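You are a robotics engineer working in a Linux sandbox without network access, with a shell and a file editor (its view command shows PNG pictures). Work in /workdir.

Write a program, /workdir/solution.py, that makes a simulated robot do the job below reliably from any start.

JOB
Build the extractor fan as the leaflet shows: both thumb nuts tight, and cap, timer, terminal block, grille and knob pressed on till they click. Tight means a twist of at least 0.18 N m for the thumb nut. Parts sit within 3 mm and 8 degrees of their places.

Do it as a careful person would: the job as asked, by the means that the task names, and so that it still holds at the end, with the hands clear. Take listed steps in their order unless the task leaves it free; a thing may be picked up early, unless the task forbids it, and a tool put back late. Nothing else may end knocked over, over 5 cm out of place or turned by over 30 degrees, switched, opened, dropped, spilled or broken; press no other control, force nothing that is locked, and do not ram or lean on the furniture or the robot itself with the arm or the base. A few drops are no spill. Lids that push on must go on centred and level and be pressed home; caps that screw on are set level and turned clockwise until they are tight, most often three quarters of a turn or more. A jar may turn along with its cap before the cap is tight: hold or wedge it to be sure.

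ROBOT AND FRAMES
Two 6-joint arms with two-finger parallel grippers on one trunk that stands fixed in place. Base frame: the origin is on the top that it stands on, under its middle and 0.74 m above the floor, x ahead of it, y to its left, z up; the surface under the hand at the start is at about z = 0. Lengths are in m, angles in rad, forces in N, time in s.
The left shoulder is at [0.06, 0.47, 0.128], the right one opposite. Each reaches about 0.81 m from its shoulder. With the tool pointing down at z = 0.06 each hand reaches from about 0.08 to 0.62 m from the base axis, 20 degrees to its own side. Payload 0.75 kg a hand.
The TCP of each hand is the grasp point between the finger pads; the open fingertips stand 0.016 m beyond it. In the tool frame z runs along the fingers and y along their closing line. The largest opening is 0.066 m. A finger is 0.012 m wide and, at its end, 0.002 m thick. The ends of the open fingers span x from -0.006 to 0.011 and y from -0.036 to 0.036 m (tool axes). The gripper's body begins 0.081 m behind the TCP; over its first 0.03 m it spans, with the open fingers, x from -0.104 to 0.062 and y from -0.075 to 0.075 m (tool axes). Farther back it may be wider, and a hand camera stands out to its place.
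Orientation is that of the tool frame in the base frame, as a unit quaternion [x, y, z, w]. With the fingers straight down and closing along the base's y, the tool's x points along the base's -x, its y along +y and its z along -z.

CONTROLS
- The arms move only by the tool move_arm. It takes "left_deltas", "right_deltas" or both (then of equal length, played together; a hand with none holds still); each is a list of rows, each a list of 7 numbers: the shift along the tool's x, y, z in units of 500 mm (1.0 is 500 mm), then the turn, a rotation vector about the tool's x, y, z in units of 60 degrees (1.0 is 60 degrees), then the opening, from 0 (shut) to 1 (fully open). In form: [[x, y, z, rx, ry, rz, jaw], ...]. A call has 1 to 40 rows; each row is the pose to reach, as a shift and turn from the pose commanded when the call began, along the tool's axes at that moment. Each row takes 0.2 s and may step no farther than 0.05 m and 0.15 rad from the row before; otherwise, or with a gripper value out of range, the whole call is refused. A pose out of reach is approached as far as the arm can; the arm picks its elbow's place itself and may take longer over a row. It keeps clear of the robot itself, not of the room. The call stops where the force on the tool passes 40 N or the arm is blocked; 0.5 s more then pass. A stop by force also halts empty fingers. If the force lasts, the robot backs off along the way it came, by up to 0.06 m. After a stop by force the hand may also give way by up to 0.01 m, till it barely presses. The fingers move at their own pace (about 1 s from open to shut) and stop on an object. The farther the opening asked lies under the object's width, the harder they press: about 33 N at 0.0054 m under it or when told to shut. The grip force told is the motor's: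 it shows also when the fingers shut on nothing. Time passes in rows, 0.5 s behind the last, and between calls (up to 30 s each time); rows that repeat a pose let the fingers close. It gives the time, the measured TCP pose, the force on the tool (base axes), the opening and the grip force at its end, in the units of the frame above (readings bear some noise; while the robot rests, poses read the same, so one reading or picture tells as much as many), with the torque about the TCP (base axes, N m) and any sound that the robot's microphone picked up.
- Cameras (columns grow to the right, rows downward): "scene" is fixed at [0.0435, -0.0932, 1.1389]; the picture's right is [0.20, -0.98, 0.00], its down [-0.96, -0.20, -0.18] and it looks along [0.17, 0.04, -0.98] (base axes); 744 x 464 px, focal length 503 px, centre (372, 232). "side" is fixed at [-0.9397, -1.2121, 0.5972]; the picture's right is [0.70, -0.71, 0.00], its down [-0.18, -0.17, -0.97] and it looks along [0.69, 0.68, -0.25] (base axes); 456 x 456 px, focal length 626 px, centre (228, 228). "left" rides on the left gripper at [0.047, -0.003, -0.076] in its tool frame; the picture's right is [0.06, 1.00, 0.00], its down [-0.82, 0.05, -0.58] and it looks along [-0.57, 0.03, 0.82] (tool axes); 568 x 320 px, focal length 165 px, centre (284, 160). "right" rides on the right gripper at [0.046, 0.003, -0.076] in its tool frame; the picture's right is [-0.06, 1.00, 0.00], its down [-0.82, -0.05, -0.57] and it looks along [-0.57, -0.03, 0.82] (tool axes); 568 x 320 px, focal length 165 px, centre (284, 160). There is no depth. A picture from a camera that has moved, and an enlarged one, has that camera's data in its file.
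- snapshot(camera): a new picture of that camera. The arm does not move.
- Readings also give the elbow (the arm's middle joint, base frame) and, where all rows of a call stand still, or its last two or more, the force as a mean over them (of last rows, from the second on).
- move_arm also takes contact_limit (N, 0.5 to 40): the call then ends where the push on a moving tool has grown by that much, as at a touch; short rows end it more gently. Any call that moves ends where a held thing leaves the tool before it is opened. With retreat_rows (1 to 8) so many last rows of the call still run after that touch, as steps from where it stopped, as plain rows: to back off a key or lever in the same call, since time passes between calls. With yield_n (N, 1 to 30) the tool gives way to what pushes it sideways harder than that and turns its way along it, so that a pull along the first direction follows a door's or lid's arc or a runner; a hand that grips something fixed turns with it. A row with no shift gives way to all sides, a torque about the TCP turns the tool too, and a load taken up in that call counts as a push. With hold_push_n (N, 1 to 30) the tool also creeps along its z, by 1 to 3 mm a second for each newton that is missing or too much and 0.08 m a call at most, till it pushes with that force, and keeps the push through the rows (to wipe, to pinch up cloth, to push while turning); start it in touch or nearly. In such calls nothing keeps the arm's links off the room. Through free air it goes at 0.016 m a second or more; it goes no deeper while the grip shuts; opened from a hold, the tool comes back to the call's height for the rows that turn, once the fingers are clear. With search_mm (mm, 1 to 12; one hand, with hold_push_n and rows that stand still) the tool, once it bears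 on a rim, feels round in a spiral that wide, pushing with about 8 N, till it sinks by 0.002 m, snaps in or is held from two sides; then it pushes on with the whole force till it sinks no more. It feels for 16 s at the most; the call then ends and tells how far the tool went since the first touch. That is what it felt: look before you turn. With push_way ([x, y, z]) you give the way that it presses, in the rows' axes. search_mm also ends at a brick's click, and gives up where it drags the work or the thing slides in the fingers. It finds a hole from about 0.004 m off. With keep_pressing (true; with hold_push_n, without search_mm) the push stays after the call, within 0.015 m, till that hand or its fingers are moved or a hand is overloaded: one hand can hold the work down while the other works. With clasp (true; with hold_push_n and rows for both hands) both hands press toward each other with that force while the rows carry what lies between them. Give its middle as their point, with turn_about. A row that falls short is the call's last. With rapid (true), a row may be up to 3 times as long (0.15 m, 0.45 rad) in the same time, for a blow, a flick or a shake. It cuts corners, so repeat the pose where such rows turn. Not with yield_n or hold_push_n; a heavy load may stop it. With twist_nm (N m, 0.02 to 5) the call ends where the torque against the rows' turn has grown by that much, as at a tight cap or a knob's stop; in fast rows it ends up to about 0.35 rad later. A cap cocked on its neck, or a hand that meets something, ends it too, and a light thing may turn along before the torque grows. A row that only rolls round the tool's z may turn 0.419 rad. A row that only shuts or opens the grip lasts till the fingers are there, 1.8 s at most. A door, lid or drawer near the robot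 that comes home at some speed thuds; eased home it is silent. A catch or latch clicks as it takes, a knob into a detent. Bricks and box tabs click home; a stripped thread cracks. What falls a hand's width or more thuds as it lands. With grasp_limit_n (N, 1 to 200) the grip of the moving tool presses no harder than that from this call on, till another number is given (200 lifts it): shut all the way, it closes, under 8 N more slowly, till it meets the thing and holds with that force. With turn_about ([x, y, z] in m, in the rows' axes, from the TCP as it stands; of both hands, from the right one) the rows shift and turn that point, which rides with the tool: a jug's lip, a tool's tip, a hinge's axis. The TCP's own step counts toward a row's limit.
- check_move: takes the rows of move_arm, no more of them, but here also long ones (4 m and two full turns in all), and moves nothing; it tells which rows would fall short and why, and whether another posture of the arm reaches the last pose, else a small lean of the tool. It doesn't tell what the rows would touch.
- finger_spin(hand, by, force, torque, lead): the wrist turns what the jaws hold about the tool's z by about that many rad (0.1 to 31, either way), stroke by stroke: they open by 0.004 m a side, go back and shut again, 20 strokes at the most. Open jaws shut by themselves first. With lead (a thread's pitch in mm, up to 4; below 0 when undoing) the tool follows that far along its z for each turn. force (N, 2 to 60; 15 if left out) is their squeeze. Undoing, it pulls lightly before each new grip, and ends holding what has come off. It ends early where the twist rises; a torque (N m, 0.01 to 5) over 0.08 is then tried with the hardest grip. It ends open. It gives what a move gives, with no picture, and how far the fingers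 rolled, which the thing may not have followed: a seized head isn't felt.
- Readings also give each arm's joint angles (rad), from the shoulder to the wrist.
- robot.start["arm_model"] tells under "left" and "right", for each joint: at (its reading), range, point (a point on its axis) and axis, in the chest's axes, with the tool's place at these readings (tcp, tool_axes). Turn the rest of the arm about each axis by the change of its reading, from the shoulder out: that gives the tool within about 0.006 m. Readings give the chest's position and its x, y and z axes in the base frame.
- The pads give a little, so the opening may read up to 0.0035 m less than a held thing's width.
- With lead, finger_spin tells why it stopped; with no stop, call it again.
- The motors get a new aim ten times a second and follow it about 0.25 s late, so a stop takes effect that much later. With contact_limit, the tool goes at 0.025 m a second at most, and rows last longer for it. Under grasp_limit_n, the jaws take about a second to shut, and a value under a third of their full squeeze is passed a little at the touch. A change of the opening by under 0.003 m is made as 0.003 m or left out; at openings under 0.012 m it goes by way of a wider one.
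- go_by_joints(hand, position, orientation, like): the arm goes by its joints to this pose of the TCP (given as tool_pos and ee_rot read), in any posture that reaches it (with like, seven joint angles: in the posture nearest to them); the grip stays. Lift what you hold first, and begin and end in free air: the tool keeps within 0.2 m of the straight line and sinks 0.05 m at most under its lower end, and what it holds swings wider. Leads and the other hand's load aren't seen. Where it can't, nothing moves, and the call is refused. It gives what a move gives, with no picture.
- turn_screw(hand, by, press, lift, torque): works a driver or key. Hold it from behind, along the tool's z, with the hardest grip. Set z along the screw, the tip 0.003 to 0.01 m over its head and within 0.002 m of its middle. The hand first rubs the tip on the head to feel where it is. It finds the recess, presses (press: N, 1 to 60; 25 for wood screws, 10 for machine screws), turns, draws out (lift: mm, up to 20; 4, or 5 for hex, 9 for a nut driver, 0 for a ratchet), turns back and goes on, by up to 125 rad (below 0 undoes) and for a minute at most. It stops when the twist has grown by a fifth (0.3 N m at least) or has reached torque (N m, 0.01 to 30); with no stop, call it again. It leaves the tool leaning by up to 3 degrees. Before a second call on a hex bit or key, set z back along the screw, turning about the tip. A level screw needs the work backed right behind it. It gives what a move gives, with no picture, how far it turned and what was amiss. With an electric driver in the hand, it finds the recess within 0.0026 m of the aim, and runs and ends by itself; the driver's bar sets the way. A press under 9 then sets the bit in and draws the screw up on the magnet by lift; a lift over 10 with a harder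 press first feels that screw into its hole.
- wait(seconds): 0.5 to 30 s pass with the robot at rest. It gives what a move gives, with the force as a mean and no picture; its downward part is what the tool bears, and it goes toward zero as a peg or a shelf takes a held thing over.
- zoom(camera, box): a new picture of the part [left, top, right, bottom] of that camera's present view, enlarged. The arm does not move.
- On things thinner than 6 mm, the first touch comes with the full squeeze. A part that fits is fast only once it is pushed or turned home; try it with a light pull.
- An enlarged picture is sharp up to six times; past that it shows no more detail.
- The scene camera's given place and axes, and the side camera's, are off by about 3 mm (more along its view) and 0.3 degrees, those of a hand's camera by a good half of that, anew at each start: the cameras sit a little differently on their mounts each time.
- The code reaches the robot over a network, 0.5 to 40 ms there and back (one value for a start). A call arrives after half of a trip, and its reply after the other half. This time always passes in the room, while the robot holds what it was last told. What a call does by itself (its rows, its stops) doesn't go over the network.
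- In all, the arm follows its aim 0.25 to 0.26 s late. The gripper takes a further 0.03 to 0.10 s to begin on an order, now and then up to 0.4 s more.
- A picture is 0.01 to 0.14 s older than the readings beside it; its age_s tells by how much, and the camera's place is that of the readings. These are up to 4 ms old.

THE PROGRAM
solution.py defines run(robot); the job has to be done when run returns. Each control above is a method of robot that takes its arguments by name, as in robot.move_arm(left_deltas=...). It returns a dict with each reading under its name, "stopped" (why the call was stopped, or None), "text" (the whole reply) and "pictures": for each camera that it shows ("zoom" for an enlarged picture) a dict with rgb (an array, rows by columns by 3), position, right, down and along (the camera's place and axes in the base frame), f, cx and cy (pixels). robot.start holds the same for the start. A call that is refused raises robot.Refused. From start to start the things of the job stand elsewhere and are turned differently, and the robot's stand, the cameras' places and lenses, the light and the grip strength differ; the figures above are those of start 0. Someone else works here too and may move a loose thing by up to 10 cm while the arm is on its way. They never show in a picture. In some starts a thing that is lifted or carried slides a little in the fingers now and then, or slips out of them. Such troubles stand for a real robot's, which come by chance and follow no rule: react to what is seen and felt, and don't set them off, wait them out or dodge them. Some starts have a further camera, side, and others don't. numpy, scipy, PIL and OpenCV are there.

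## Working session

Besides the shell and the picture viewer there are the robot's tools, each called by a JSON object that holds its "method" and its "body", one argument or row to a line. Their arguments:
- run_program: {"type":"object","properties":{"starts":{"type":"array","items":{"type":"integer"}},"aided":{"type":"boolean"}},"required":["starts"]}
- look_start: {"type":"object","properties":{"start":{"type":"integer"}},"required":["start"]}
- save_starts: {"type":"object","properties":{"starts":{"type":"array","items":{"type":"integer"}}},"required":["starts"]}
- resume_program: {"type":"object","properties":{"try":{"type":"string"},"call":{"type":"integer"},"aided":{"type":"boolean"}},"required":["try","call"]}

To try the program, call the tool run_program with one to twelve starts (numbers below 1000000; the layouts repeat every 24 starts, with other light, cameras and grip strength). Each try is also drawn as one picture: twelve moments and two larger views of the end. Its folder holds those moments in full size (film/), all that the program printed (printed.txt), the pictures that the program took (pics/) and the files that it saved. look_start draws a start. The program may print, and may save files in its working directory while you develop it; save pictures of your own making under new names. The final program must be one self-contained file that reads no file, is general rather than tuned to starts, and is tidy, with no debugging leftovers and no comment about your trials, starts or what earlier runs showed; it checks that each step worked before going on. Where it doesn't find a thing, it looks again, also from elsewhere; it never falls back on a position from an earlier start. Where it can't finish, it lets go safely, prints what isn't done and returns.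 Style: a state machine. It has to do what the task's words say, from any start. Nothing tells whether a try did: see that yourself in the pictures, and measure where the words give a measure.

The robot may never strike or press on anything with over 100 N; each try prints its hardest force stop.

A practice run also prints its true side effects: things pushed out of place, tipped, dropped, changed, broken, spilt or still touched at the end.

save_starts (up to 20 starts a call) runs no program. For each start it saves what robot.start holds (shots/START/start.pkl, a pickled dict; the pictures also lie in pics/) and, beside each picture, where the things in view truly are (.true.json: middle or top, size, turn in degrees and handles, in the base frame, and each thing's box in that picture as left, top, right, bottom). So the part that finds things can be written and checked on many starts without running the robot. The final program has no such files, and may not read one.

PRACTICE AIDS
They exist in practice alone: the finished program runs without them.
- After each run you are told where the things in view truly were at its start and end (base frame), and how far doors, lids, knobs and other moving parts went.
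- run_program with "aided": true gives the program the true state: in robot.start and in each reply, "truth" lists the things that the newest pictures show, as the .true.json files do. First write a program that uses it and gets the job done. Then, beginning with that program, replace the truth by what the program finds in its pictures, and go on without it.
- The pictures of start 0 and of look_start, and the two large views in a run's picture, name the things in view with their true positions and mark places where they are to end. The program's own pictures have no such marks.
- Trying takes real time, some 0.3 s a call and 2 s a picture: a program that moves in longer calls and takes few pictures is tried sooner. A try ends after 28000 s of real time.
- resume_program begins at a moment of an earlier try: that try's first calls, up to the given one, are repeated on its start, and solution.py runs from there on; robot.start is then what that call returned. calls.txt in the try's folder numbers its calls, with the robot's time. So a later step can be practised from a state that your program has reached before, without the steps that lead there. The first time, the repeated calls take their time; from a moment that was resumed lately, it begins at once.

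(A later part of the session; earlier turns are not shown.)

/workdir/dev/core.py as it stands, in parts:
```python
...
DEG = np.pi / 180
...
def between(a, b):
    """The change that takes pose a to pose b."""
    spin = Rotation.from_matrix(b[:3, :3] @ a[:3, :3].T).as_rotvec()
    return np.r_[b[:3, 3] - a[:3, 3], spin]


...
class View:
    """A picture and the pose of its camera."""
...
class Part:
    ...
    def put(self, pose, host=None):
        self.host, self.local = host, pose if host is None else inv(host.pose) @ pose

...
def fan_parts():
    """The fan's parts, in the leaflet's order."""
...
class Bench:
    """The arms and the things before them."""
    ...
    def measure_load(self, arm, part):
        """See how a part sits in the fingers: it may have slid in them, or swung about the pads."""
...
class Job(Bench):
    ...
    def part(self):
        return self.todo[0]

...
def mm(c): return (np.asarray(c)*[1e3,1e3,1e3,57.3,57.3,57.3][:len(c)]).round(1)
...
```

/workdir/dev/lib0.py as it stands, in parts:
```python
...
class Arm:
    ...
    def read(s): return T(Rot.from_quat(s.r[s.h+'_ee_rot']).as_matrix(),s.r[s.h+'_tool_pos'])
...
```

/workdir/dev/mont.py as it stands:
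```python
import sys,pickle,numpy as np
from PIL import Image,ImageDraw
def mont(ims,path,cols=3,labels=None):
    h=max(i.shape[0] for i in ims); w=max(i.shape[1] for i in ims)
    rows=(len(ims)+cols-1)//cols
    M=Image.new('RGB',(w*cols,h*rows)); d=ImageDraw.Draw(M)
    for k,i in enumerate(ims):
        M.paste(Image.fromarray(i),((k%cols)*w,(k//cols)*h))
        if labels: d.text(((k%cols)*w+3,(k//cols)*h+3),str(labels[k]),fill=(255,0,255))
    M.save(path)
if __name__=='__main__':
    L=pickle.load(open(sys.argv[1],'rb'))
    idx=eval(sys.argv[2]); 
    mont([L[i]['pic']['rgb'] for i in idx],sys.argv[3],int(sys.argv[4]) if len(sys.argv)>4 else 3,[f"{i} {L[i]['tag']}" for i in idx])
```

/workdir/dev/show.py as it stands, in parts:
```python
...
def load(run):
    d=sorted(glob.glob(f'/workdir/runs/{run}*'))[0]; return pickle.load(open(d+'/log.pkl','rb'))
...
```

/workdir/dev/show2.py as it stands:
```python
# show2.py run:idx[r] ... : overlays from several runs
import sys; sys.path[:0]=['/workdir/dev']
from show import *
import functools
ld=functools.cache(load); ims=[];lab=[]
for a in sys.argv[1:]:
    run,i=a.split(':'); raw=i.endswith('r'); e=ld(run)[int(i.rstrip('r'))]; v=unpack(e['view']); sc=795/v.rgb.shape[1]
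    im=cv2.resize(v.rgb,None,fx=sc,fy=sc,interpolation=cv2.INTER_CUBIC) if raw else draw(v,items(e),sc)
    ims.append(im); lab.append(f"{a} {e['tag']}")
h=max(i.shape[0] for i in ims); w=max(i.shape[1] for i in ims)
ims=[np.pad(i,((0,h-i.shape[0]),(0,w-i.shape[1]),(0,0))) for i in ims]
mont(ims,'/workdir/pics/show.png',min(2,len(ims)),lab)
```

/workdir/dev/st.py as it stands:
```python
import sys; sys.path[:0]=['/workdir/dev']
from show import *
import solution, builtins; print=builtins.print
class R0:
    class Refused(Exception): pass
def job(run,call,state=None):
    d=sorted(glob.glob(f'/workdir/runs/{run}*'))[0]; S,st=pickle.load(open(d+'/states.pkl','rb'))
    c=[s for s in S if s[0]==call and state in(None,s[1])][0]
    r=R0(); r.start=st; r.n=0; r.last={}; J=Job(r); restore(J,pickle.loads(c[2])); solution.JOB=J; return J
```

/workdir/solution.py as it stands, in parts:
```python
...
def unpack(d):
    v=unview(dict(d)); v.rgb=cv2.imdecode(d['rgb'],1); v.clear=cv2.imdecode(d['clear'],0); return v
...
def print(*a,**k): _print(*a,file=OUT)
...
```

```bash
cd /workdir; cut -c1-170 runs/056_start2009/trace.txt | grep -v "settle\|^    grip" | head -130
```

```text
[406] recover timer t=620
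    regain [-0.2 12.8 14.  -1.3 -5.3  5.4]
    load 0 timer 0.48 (0.96) [-2.3 -0.1 -2.2  0.  20.9  0.4]
    push 3.0 0 [-0.2  0.4 -1.4 -0.  -0.1  0.1] [246.4 130.4  21.4] [3.1, -2.2, 2.8]
    push 3.0 0 [ 0.3 -0.4 -0.5 -0.1 -0.2  0. ] [246.8 130.   20.9] [1.6, -0.2, 3.5]
    push 3.0 0 [-0.  -0.1 -3.2 -0.   0.  -0. ] [246.8 129.9  17.7] [1.3, -0.1, 3.1]
    push 3.0 0 [ 0.3 -0.3 -3.4 -0.   0.  -0. ] [247.1 129.6  14.3] [1.0, -1.1, 4.1]
    push 3.0 0 [ 0.1 -0.2 -2.7 -0.   0.  -0. ] [247.2 129.4  11.6] [1.5, -0.3, 3.4]
    push 3.0 0 [-0.4  0.3 -2.6 -0.1  0.  -0.1] [246.8 129.6   9. ] [1.8, -1.3, 3.9]
    push 3.0 0 [ 0.2 -0.3 -3.1  0.1 -0.   0. ] [247.  129.4   5.9] [0.8, -1.7, 3.3]
    push 3.0 0 [ 0.1  0.2 -2.6 -0.   0.  -0. ] [247.1 129.6   3.3] [2.2, -0.7, 3.6]
    push 3.0 0 [-0.6  0.4 -2.3 -0.   0.  -0. ] [246.4 129.9   1. ] [0.4, -0.6, 5.1]
[424] survey timer t=647
    stock 1 [('timer', [460.0, 180.0])]
[426] inspect timer t=651
    rec 2 timer 1 [('0.95', 'c0.87', [-0.0, 0.0, 1.0]), ('0.80', 'c0.86', [-0.0, 1.0, 0.0]), ('0.63', 'c0.86', [-1.0, -0.0, -0.0])] [-0.6  0.8 -0. ]
    rec 3 timer 2 [('0.94', 'c0.57', [-0.0, 0.0, 1.0]), ('0.65', 'c0.58', [0.0, 1.0, -0.0]), ('0.54', 'c0.55', [-1.0, 0.0, -0.0])] [-0.7  0.7  0.6]
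[430] find_top timer t=662
    see 4 timer 0.92 [ 0.1 -0.5 -0.7  0.   0.1 -0.1]
[431] plan timer t=662
[431] pick timer t=662
    see 5 timer 0.95 [ 0.1  0.5  0.2 -0.1 -0.1  0.4]
    load 6 timer 0.95 (0.96) [-0.3  0.   0.2 -0.1 -0.3 -0.1]
[442] mount timer t=678
    load 7 timer 0.68 (0.96) [ 0.  -0.  -0.4  0.  -0.  -0. ]
    see 8 back plate 0.76 [-0.2  0.9  0.   0.  -0.  -0.2]
    see 9 back plate 0.77 [ 0.4  0.2 -0.2  0.  -0.1  0. ]
    load 10 timer 0.94 (0.94) [0.3 0.7 0.2 0.  0.  0.1]
    ! 454 ['stopped in row 6 (left hand): the force on the tool passed its limit at 40 N (the readings are from after the stop); the commanded pose is now the measured on
timer: stopped in row 6 (left hand): the force on the tool passed its limit at 40 N (the readings are from after the stop); the commanded pose is now the measured one
[454] recover timer t=697
    regain [-0.7 13.3  5.3 -1.4  1.8 -2.4]
    load 11 timer 0.53 (0.97) [-2.7 -0.5 -2.2 -0.  22.7  0.2]
    push 3.0 0 [ 0.1 -0.8 -2.6  0.1 -0.1  0.1] [245.9 127.8  22.4] [0.6, -0.3, 2.6]
    push 3.0 0 [-0.1 -0.4 -3.1 -0.1  0.  -0.1] [245.8 127.4  19.3] [1.4, -0.3, 3.5]
    push 3.0 0 [-0.3  0.6 -2.9  0.1  0.1  0. ] [245.5 128.   16.4] [-0.1, 0.9, 3.5]
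    push 3.0 0 [-0.4  0.1 -2.9 -0.   0.  -0. ] [245.1 128.1  13.5] [-0.2, 0.6, 3.4]
    push 3.0 0 [ 0.6 -0.7 -2.8 -0.   0.  -0. ] [245.6 127.4  10.7] [1.4, -0.5, 3.2]
    push 3.0 0 [ 0.3 -0.1 -3.4 -0.1 -0.1 -0. ] [246.  127.2   7.3] [0.8, 0.1, 3.5]
    push 3.0 0 [-0.4  0.2 -3.7  0.1  0.1  0. ] [245.5 127.5   3.6] [1.6, -1.7, 3.8]
    push 3.0 0 [-0.  -0.2 -1.7 -0.1  0.  -0.1] [245.5 127.3   1.9] [0.6, 0.1, 5.0]
    push 3.0 0 [ 1.2 -0.9 -0.2 -0.1 -0.3  0.1] [246.9 126.3   1.6] [0.2, -1.1, 7.3]
    push 3.0 0 [ 1.  -0.5 -0.4 -0.3 -0.4 -0. ] [248.  125.6   1.1] [0.3, 0.0, 10.0]
[473] survey timer t=725
    stock 12 []
[475] inspect timer t=729
    rec 13 timer 1 [('0.92', 'c0.93', [0.0, 0.0, 1.0]), ('0.84', 'c0.93', [0.0, 1.0, 0.0]), ('0.55', 'c0.93', [-1.0, 0.0, 0.0])] [ 9.4 -5.4  0.1]
    rec 14 timer 2 [('0.94', 'c0.57', [-0.0, 0.0, 1.0]), ('0.71', 'c0.59', [0.0, 1.0, 0.0]), ('0.51', 'c0.54', [-1.0, 0.0, 0.0])] [ 9.3 -5.4  0.5]
[479] find_top timer t=739
    see 15 timer 0.95 [ 0.  -0.7 -0.8  0.   0.1 -0.1]
[480] plan timer t=739
[480] pick timer t=739
    see 16 timer 0.95 [ 0.2  0.7  0.3 -0.1 -0.1  0.3]
    load 17 timer 0.67 (0.94) [ 0.   0.3 -0.1  0.  -0.2 -0.1]
[490] mount timer t=755
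    load 18 timer 0.56 (0.94) [-0.   0.2  0.  -0.1  0.5 -0.1]
    see 19 back plate 0.74 [ 0.1  1.   0.2  0.  -0.  -0.3]
    see 20 back plate 0.77 [-0.  -0.1  0.1  0.  -0.   0.1]
    load 21 timer 0.57 (0.94) [-0.   0.2 -0.2  0.   0.1  0.1]
    ! 502 ['stopped in row 5 (left hand): the force on the tool passed its limit at 40 N (the readings are from after the stop); the commanded pose is now the measured on
timer: stopped in row 5 (left hand): the force on the tool passed its limit at 40 N (the readings are from after the stop); the commanded pose is now the measured one
[502] recover timer t=773
    regain [-0.6 13.7  9.7 -0.9 -4.   0.6]
    load 22 timer 0.34 (0.87) [-3.6 -0.5 -3.1 -0.1 20.8 -0. ]
    push 3.0 0 [-0.7  0.8 -2.2 -0.3  0.1 -0.1] [252.2 121.7  24. ] [3.6, -2.6, 2.5]
    push 3.0 0 [ 0.5  0.1 -1.1 -0.  -0.2  0. ] [252.8 121.8  22.9] [-1.0, 0.3, 2.5]
    push 3.0 0 [ 0.4 -0.2 -2.3 -0.1 -0.1 -0. ] [253.3 121.5  20.6] [0.0, -0.5, 5.1]
    push 3.0 0 [-0.4  0.4 -3.3 -0.1  0.  -0. ] [252.8 121.9  17.3] [1.6, -0.1, 4.0]
    push 3.0 0 [ 0.3 -0.2 -3.   0.1 -0.   0.1] [253.1 121.7  14.3] [2.2, -0.7, 3.5]
    push 3.0 0 [-0.1 -0.2 -2.7 -0.  -0.  -0. ] [253.  121.5  11.6] [1.3, -1.5, 3.0]
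    push 3.0 0 [-0.5  0.5 -3.6 -0.   0.  -0. ] [252.5 122.    8. ] [0.8, -0.9, 3.8]
    push 3.0 0 [-0.3  0.1 -2.8  0.2  0.2 -0.1] [252.1 122.2   5.2] [0.3, 0.6, 2.3]
    push 3.0 0 [ 0.4  0.3 -3.4 -0.1 -0.1  0.2] [252.6 122.4   1.8] [-1.4, 1.9, 1.9]
    push 3.0 0 [ 0.3 -0.1 -0.5  0.  -0.  -0.1] [252.8 122.3   1.3] [-2.7, 2.0, 4.8]
[521] survey timer t=801
    stock 23 []
[523] inspect timer t=805
    rec 24 timer 1 [('0.91', 'c0.94', [0.0, 0.0, 1.0]), ('0.84', 'c0.93', [-0.0, 1.0, 0.0]), ('0.53', 'c0.94', [-1.0, -0.0, 0.0])] [ 7.5 -4.8  0.1]
    rec 25 timer 2 [('0.94', 'c0.57', [-0.0, 0.0, 1.0]), ('0.70', 'c0.58', [0.0, 1.0, 0.0]), ('0.51', 'c0.54', [-1.0, 0.0, 0.0])] [ 7.4 -4.9  0.1]
[527] find_top timer t=816
    see 26 timer 0.95 [ 0.1 -0.1 -0.4  0.   0.1 -0.1]
[528] plan timer t=816
[528] pick timer t=816
    see 27 timer 0.95 [ 0.3  0.4  0.3 -0.1 -0.1  0.3]
    load 28 timer 0.67 (0.94) [ 0.2  1.2 -0.2 -0.2 -0.2 -0.2]
[538] mount timer t=832
    load 29 timer 0.63 (0.87) [ 0.3 -0.1  0.2 -0.   0.1 -0.1]
    see 30 back plate 0.79 [-0.5  1.4 -0.1 -0.1  0.  -0.2]
    see 31 back plate 0.70 [-0.1 -0.1  0.   0.   0.  -0.1]
    load 32 timer 0.60 (0.82) [-0.1  0.1 -0.2  0.1  0.2  0. ]
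    ! 550 ['stopped in row 5 (left hand): the force on the tool passed its limit at 40 N (the readings are from after the stop); the commanded pose is now the measured on
timer: stopped in row 5 (left hand): the force on the tool passed its limit at 40 N (the readings are from after the stop); the commanded pose is now the measured one
[550] recover timer t=851
    regain [ 0.1 19.2  7.4  2.1 -2.8  2.1]
    load 33 timer 0.38 (0.92) [ -0.3   0.4  -2.    0.2 -23.3   0.2]
    push 1.3 1.5 [ 0.2 -0.1 -1.9 -0.   0.  -0. ] [262.1 116.7  -6.7] [3.8, -2.7, 8.2]
[564] survey timer t=875
    stock 34 []
[566] inspect timer t=880
    rec 35 timer 1 [('0.95', 'c0.87', [-0.0, 0.0, 1.0]), ('0.81', 'c0.86', [-0.0, 1.0, 0.0]), ('0.62', 'c0.87', [-1.0, 0.0, -0.0])] [-0.9 -0.   0.2]
    rec 36 timer 2 [('0.95', 'c0.58', [-0.0, 0.0, 1.0]), ('0.64', 'c0.58', [0.0, 1.0, -0.0]), ('0.55', 'c0.57', [-1.0, 0.0, 0.0])] [-1.1 -0.1  0.4]
[570] find_top timer t=890
    see 37 timer 0.94 [-0.  -0.3 -0.6  0.   0.1 -0. ]
[571] plan timer t=890
[571] pick timer t=890
    see 38 timer 0.93 [ 0.2  0.5  0.1 -0.  -0.1  0.3]
    load 39 timer 0.66 (0.93) [-0.7  0.8  0.1 -0.  -0.   0. ]
[583] mount timer t=908
    load 40 timer 0.56 (0.94) [ 0.   0.6 -0.3 -0.1 -0.  -0.1]
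    see 41 back plate 0.75 [ 1.3  0.8 -0.3  0.  -0.1 -0.2]
    see 42 back plate 0.75 [-0.5  0.2  0.2  0.  -0.   0. ]
    load 43 timer 0.60 (0.94) [ 0.  -0.2  0.2 -0.1 -0.  -0.2]
    ! 595 ['stopped in row 6 (left hand): the force on the tool passed its limit at 40 N (the readings are from after the stop); the commanded pose is now the measured on
timer: stopped in row 6 (left hand): the force on the tool passed its limit at 40 N (the readings are from after the stop); the commanded pose is now the measured one
[595] recover timer t=927
    regain [-1.  10.5 10.1 -6.3  0.5  6.4]
    load 44 timer 0.34 (0.52) [ -3.3  -0.  -10.8  -0.2   1.4  -0.3]
    push 5.9 1.5 [ 1.8 -1.7 -1.7 -0.6 -0.7 -0.2] [262.8 112.6  -1.7] [-5.9, 4.3, 32.0]
[609] survey timer t=951
    stock 45 []
[611] inspect timer t=955
    rec 46 timer 1 [('0.93', 'c0.92', [0.0, -0.0, 1.0]), ('0.84', 'c0.91', [0.0, 1.0, 0.0]), ('0.60', 'c0.92', [-1.0, -0.0, 0.0])] [ 1.5 -1.5  0.2]
    rec 47 timer 2 [('0.94', 'c0.58', [-0.0, 0.0, 1.0]), ('0.69', 'c0.58', [0.0, 1.0, -0.0]), ('0.54', 'c0.56', [-1.0, 0.0, 0.0])] [ 1.4 -1.6  0.1]
[615] find_top timer t=966
    see 48 timer 0.94 [-0.1 -0.1 -0.4  0.   0.1 -0.1]
[616] plan timer t=966
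[616] pick timer t=966
    see 49 timer 0.95 [ 0.2  0.5  0.3 -0.1 -0.1  0.3]
    load 50 timer 0.95 (0.95) [-1.   0.6 -0.1  0.  -0.3  0.1]
[627] mount timer t=982
```

```bash
cd /workdir; cat dev/t72.py | head -40; cat dev/show.py | head -30; ls -d runs/05[45]*
```

```text
import sys; sys.path[:0]=['/workdir/dev']
from st import *
out=pickle.load(open('/tmp/checks.pkl','rb'))
def bare(view,p,M,host,H):
    edges,shown=(Edges(view,host.shape,H,o) for o in ((),[(p.shape,M)]))
    edges.keep(~np.isin(edges.index,shown.index))
    if len(edges)<5: return 0,len(edges)
    edges.match(H,4)
    return edges.weight.mean(),len(edges)
import resource; resource.setrlimit(resource.RLIMIT_AS,(3<<30,3<<30))
for o in out:
    LAST.clear(); e=o.pop('e'); v=unpack(e['view']); v.cast=o['cast']; p=P[o['k']]; h=P.index(p.on); H=e['world'][h][1]
    o['bare']=bare(v,p,e['M'],p.on,H)
    others=[(q.shape,w[1]) for q,w in zip(P[:13],e['world']) if w[1] is not None and q is not p and w[2]!='arm' and norm(w[1][:3,3]-e['M'][:3,3])<.2]
    seat=H@upright(p.seat,yaw_of(inv(H)@e['M']))
    pose,s,_=fit([v],p.shape,seat,ON_TABLE,others=others); o['seat']=(s,(inv(H)@pose)[:3,3]-p.seat)
    o['free']=max(float(x) for x in o['line'].split('[')[0].split()[-2:] if x[0].isdigit() and '.' in x)
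for n in dict.fromkeys(o['name'] for o in out):
    O=[o for o in out if o['name']==n]
    print(n,len(O),'bare',np.percentile([o['bare'][0] for o in O],[50,90,98,100]).round(2),'n',np.percentile([o['bare'][1] for o in O],[0,50]),'seat-free',np.percentile([o['seat'][0]-o['free'] for o in O],[0,10,50,100]).round(2))
for o in out:
    if 'plan' in o['nxt'] or 'not' in o['nxt'] or o['run']=='055_start2009' or o['bare'][0]>.55: print(o['run'],o['i'],o['name'],o['off'].round(1),round(o['tilt'],1),'bare %.2f %d'%o['bare'],'free %.2f seat %.2f'%(o['free'],o['seat'][0]),mm(o['seat'][1]),o['nxt'][:30])
# show.py run idx... : overlay pictures of log entries -> pics/show.png
import sys,glob,pickle
sys.path[:0]=['/workdir','/workdir/dev']
from solution import *
from mont import mont
def load(run):
    d=sorted(glob.glob(f'/workdir/runs/{run}*'))[0]; return pickle.load(open(d+'/log.pkl','rb'))
P=fan_parts()+trays()
def items(e):
    if e['tag']=='stock': return [(p.shape,w[1]) for p,w in zip(P,e['world']) if w[1] is not None]
    if e['tag']=='cal': return [(P[0].shape,e['M'])]
    return [(next(p for p in P if p.name==e['tag']).shape,e['M'])]
if __name__=='__main__':
    L=load(sys.argv[1]); ims=[];lab=[]
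    raw='-r' in sys.argv; idx=[int(a) for a in sys.argv[2:] if a[0]!='-']
    for i in idx:
        e=L[i]; v=unpack(e['view']); sc=1.4 if len(idx)*(1+raw)>1 else 2
        if raw: ims.append(cv2.resize(v.rgb,None,fx=sc,fy=sc,interpolation=cv2.INTER_CUBIC)); lab.append(f"{i} {e['tag']}")
        ims.append(draw(v,items(e),sc)); lab.append(f"{i} {e['tag']}")
    mont(ims,'/workdir/pics/show.png',min(2,len(ims)),lab)
runs/054_start327
runs/055_start2000
runs/055_start2001
runs/055_start2002
runs/055_start2003
runs/055_start2004
runs/055_start2005
runs/055_start2006
runs/055_start2007
runs/055_start2008
runs/055_start2009
runs/055_start2014
runs/055_start327
```

```bash
cd /workdir; cat > dev/t74.py <<'P'
# replay measure_load (new) on logged loads and compare with the logged result
import sys,time; sys.path[:0]=['/workdir/dev']
from st import *
import resource; resource.setrlimit(resource.RLIMIT_AS,(2500<<20,2500<<20))
from solution import Bench
import core
class A:
    pass
t0=time.time(); n=0; big=0
for run in sys.argv[1:]:
    L=load(run)
    for i,e in enumerate(L):
        if 'load' not in e: continue
        if time.time()-t0>100: break
        view=unpack(e['view']); part=core.fan_parts.__call__ and PP[e['i']] if 'PP' in globals() else None
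        if part is None: PP=core.fan_parts(); part=PP[e['i']]
        if part.soft: continue
        a=A(); a.pose=e['load']; a.opening=part.width; v=core.View.__new__(core.View); v.__dict__.update(view.__dict__); a.look=lambda *_:v
        part.put(e['before']); t=time.time()
        try: core.Bench.measure_load(None,a,part)
        except core.Trouble as x: print(run,i,part.name,'TROUBLE'); continue
        d=between(e['M'],part.pose); n+=1
        if norm(d[:3])>.0006 or norm(d[3:])>1.2*DEG: big+=1; print(run,i,part.name,'new-old',mm(d),'new-before',mm(between(e['before'],part.pose)),'%.1fs'%(time.time()-t))
print(n,big,time.time()-t0)
P
(timeout 150 python dev/t74.py 055_start2009 055_start2003 055_start2000 055_start2001 055_start2002 055_start2004 > /tmp/a.txt 2>&1 &  timeout 150 python dev/t74.py 055_start2005 055_start2006 055_start2007 055_start2008 055_start2014 055_start327 > /tmp/b.txt 2>&1; wait); cat /tmp/a.txt /tmp/b.txt
```

```text
055_start2009 88 capacitor new-old [-1.2  4.7  1.   7.3  2.  -0.1] new-before [-1.2  3.3 -2.   7.4  2.   0. ] 0.3s
055_start2009 89 capacitor new-old [-3.1 10.5 -1.  19.2  5.5  0.2] new-before [-1.1  4.4  1.1  7.3  2.2  0.5] 0.3s
055_start2003 75 terminal block new-old [-0.2  0.1 -0.1  0.5  1.6  0. ] new-before [-0.3 -0.5 -1.5 -0.1 -0.3 -0.3] 0.2s
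055_start2002 76 capacitor new-old [ 0.2  0.6 -3.2 -0.   0.   0. ] new-before [ 0.2  0.8 -3.1 -0.   0.   0. ] 0.2s
277 4 73.15207600593567
055_start2006 63 terminal block new-old [ 0.5 -0.3  1.8  0.5  0.4 -0.1] new-before [-0.9 -0.6 -0.6  0.5  0.4  0.3] 0.2s
055_start327 130 hood new-old [-0.8 -0.4 -1.8  0.   0.6  0.2] new-before [-0.8  0.2 -8.9  0.6  0.6  0.4] 0.3s
305 2 83.30130290985107
```

```bash
cd /workdir; grep -B3 -A14 "load 76 " runs/055_start2002/trace.txt | cut -c1-150; grep -B2 -A8 "load 63 " runs/055_start2006/trace.txt | cut -c1-150; grep -B2 -A12 "load 130 " runs/055_start327/trace.txt | cut -c1-150; python dev/show2.py 055_start2002:76 055_start2002:76r 055_start2002:77 055_start2002:77r
```

```text
    grip 0.0206 33.5
    load 75 capacitor 0.80 (0.80) [-0.5 -0.6  0.8 -0.   0.  -0. ]
[250] mount capacitor t=382
    load 76 capacitor 0.90 (0.92) [ 0.2 -0.   0.   0.  -0.   0. ]
    see 77 back plate 0.74 [-0.9  0.2 -0.3 -0.   0.  -0.1]
    see 78 back plate 0.69 [ 0.2 -0.2 -0.1 -0.   0.1  0.2]
    load 79 capacitor 0.95 (0.97) [-0.8  0.1  2.8  0.  -0.   0. ]
    settle 0.5 0.2 [-0.2  0.1 -2.1 -0.1 -0.1  0. ]
    push 3.9 2 [ 0.  -0.9 -3.5 -0.3 -0.  -0. ] [-0.1 -1.   7. ] [0.4, -1.8, 2.9]
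    push 7.0 2 [ 0.4  1.  -8.9  0.1 -0.2 -0.2] [ 0.5  0.  -1.9] [0.7, 0.5, 3.7]
[263] check capacitor t=398
    see 80 back plate 0.71 [ 0.1  0.1  0.4 -0.   0.  -0. ]
    see 81 capacitor 0.99 [-1.1 -0.3  2.3  0.6  1.1 -0. ]
capacitor: in place
[265] survey timer t=398
    stock 82 []
[268] inspect timer t=404
    rec 83 timer 1 [('0.92', 'c0.78', [-0.0, 0.0, 1.0]), ('0.81', 'c0.77', [0.0, 1.0, 0.0]), ('0.67', 'c0.79', [-1.0, -0.0, 0.0])] [-1.   0.5  1. ]
    settle 1.0 1.0 [-0.1 -1.   0.9 -0.2 -0.3  0.1]
    grip 0.0228 33.1
    load 63 terminal block 0.69 (0.91) [-0.8 -1.1  2.4  0.2 -0.  -0.3]
[203] relay terminal block t=316
    load 64 terminal block 0.59 (0.83) [-1.4 -0.1 -0.6  0.3 -0.   0. ]
    load 65 terminal block 0.91 (0.93) [ 0.3  0.2  0.1 -0.4 -0.  -0.3]
    settle 1.3 0.1 [-0.1 -0.1 -0.1 -0.   0.   0. ]
    push 1.9 1.5 [ 0.5  0.3 -2.   0.1 -0.1  0.1]  [-4.0, 0.6, 6.9]
[215] inspect terminal block t=334
    rec 66 terminal block 1 [('0.92', 'c0.90', [-0.0, -0.0, 1.0]), ('0.76', 'c0.92', [-1.0, -0.0, -0.0]), ('0.52', 'c0.91', [0.0, 1.0, -0.0])] [0.1 0.
[218] find_top terminal block t=341
[440] mount hood t=604
    see 129 back plate 0.73 [ 0.   0.2  0.7  0.1 -0.1  0.1]
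    load 130 hood 0.37 (0.56) [-2.6  0.   6.6  0.   0.6 -0.1]
    see 131 back plate 0.70 [ 0.1  0.2  0.2 -0.  -0.1  0.1]
    see 132 hood 0.77 [-1.3  0.1 -1.   0.3  1.3 -0.1]
    settle 0.6 1.6 1.7 1.6 0.5 [-0.2 -0.5 -0.7 -0.1  0.1 -0.3]
    push 5.3 2 [-1.  -0.7 -4.9 -0.   0.1  0.1] [-1.6 -1.4 11.7] [-0.1, -2.5, -0.7]
    push 11.7 2 [  0.6  -0.7 -11.5   0.   -0.2   0.1] [-0.7 -2.   0.4] [2.0, 5.1, 3.2]
[458] check hood t=630
    see 133 hood 0.78 [-0.1  1.1 -0.6  0.  -0.2  0.2]
hood: in place
[459] survey thumb nut t=630
    stock 134 []
[463] inspect thumb nut t=641
    rec 135 thumb nut 1 [('0.82', 'c0.97', [-0.0, -0.0, 1.0])] [ 0.3 -2.8  1.3]
```

View /workdir/pics/show.png

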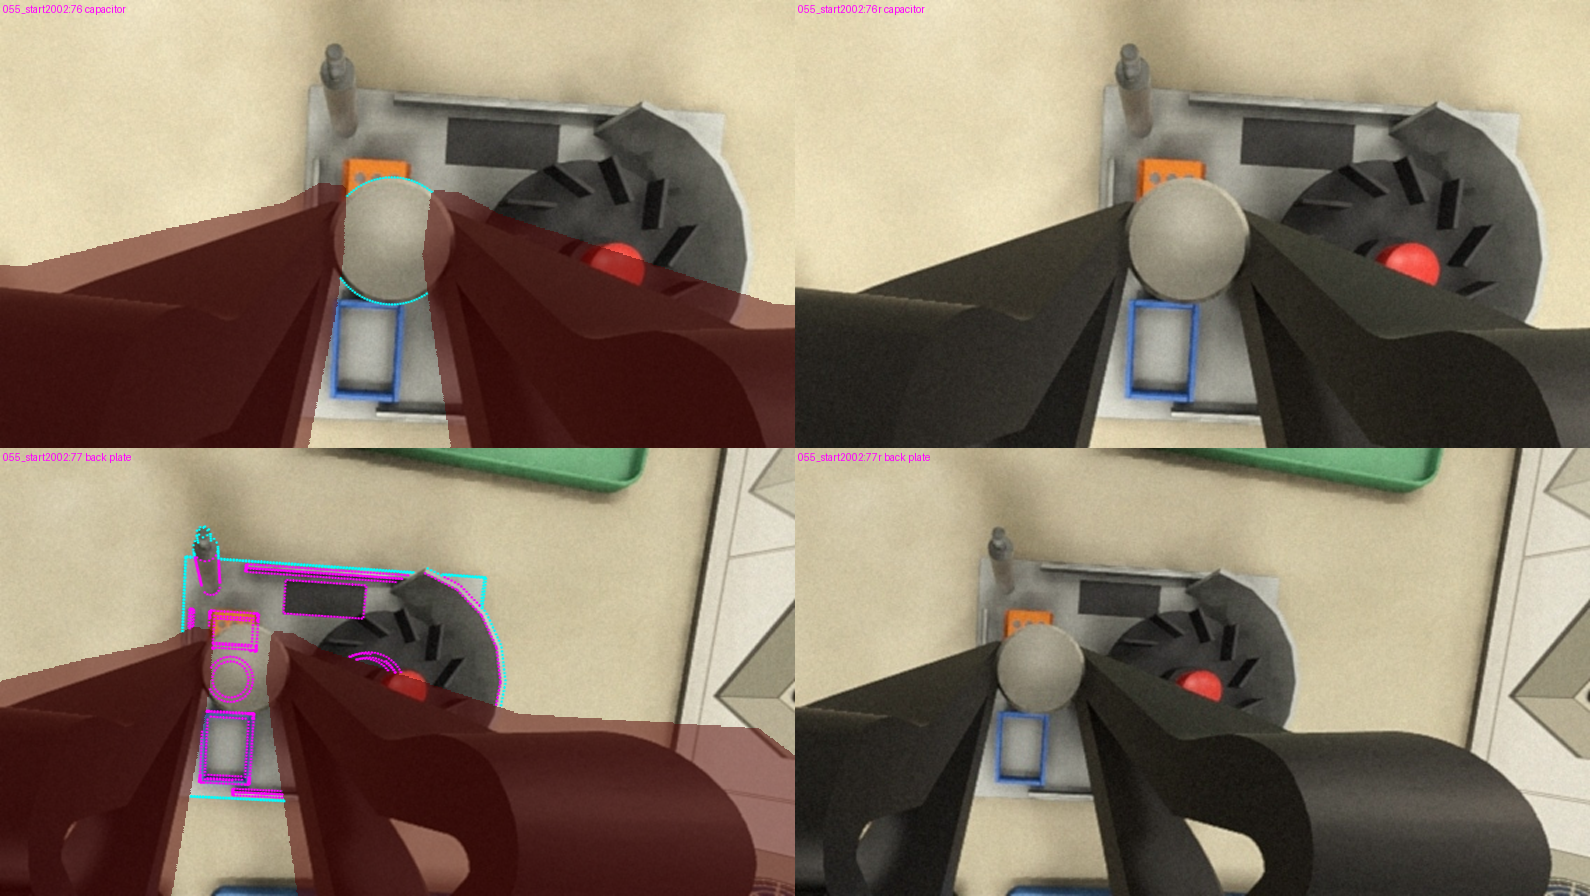

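```bash
cd /workdir; cat src/[a-z]_*.py > solution.py; python -c "import solution"; awk 'length>120' solution.py | wc -l; (python -m pyflakes solution.py 2>/dev/null || true); python - <<'P'
import ast,re,collections
s=open('/workdir/solution.py').read(); t=ast.parse(s)
names=collections.Counter(re.findall(r'[A-Za-z_]\w*',s))
for n in ast.walk(t):
    if isinstance(n,(ast.FunctionDef,ast.ClassDef)) and names[n.name]<2: print('unused',n.name)
    if isinstance(n,ast.Name) and isinstance(n.ctx,ast.Store) and names[n.id]<2: print('unused',n.id)
P
grep -n "open(\|pickle\|truth\|TODO\|start [0-9]" solution.py; head -30 solution.py; md5sum solution.py; cp solution.py dev/final2.txt; rm -rf dev/src_final2; cp -r src dev/src_final2
```

```text
0
unused __len__
"""Builds the extractor fan, part by part in the leaflet's order.

Parts are found by fitting models of their edges to the pictures. Each arm first calibrates itself by looking at
the back plate; then a state machine (Job) fetches each part, feels it into its seat, and checks how it sits.
"""
import contextlib
import functools
import itertools

import cv2
import numpy as np
from numpy.linalg import inv, norm
from scipy.spatial.transform import Rotation

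MM = 1e-3
DEG = np.pi / 180
UP = np.array([0., 0., 1.])


# ---------------------------------------------------------------- poses

def frame(axes=None, origin=(0, 0, 0)):
    pose = np.eye(4)
    if axes is not None:
        pose[:3, :3] = axes
    pose[:3, 3] = origin
    return pose


def turn(vector):
5e490ec0a7c9e8c0cae5c89b93b0d550  solution.py
```

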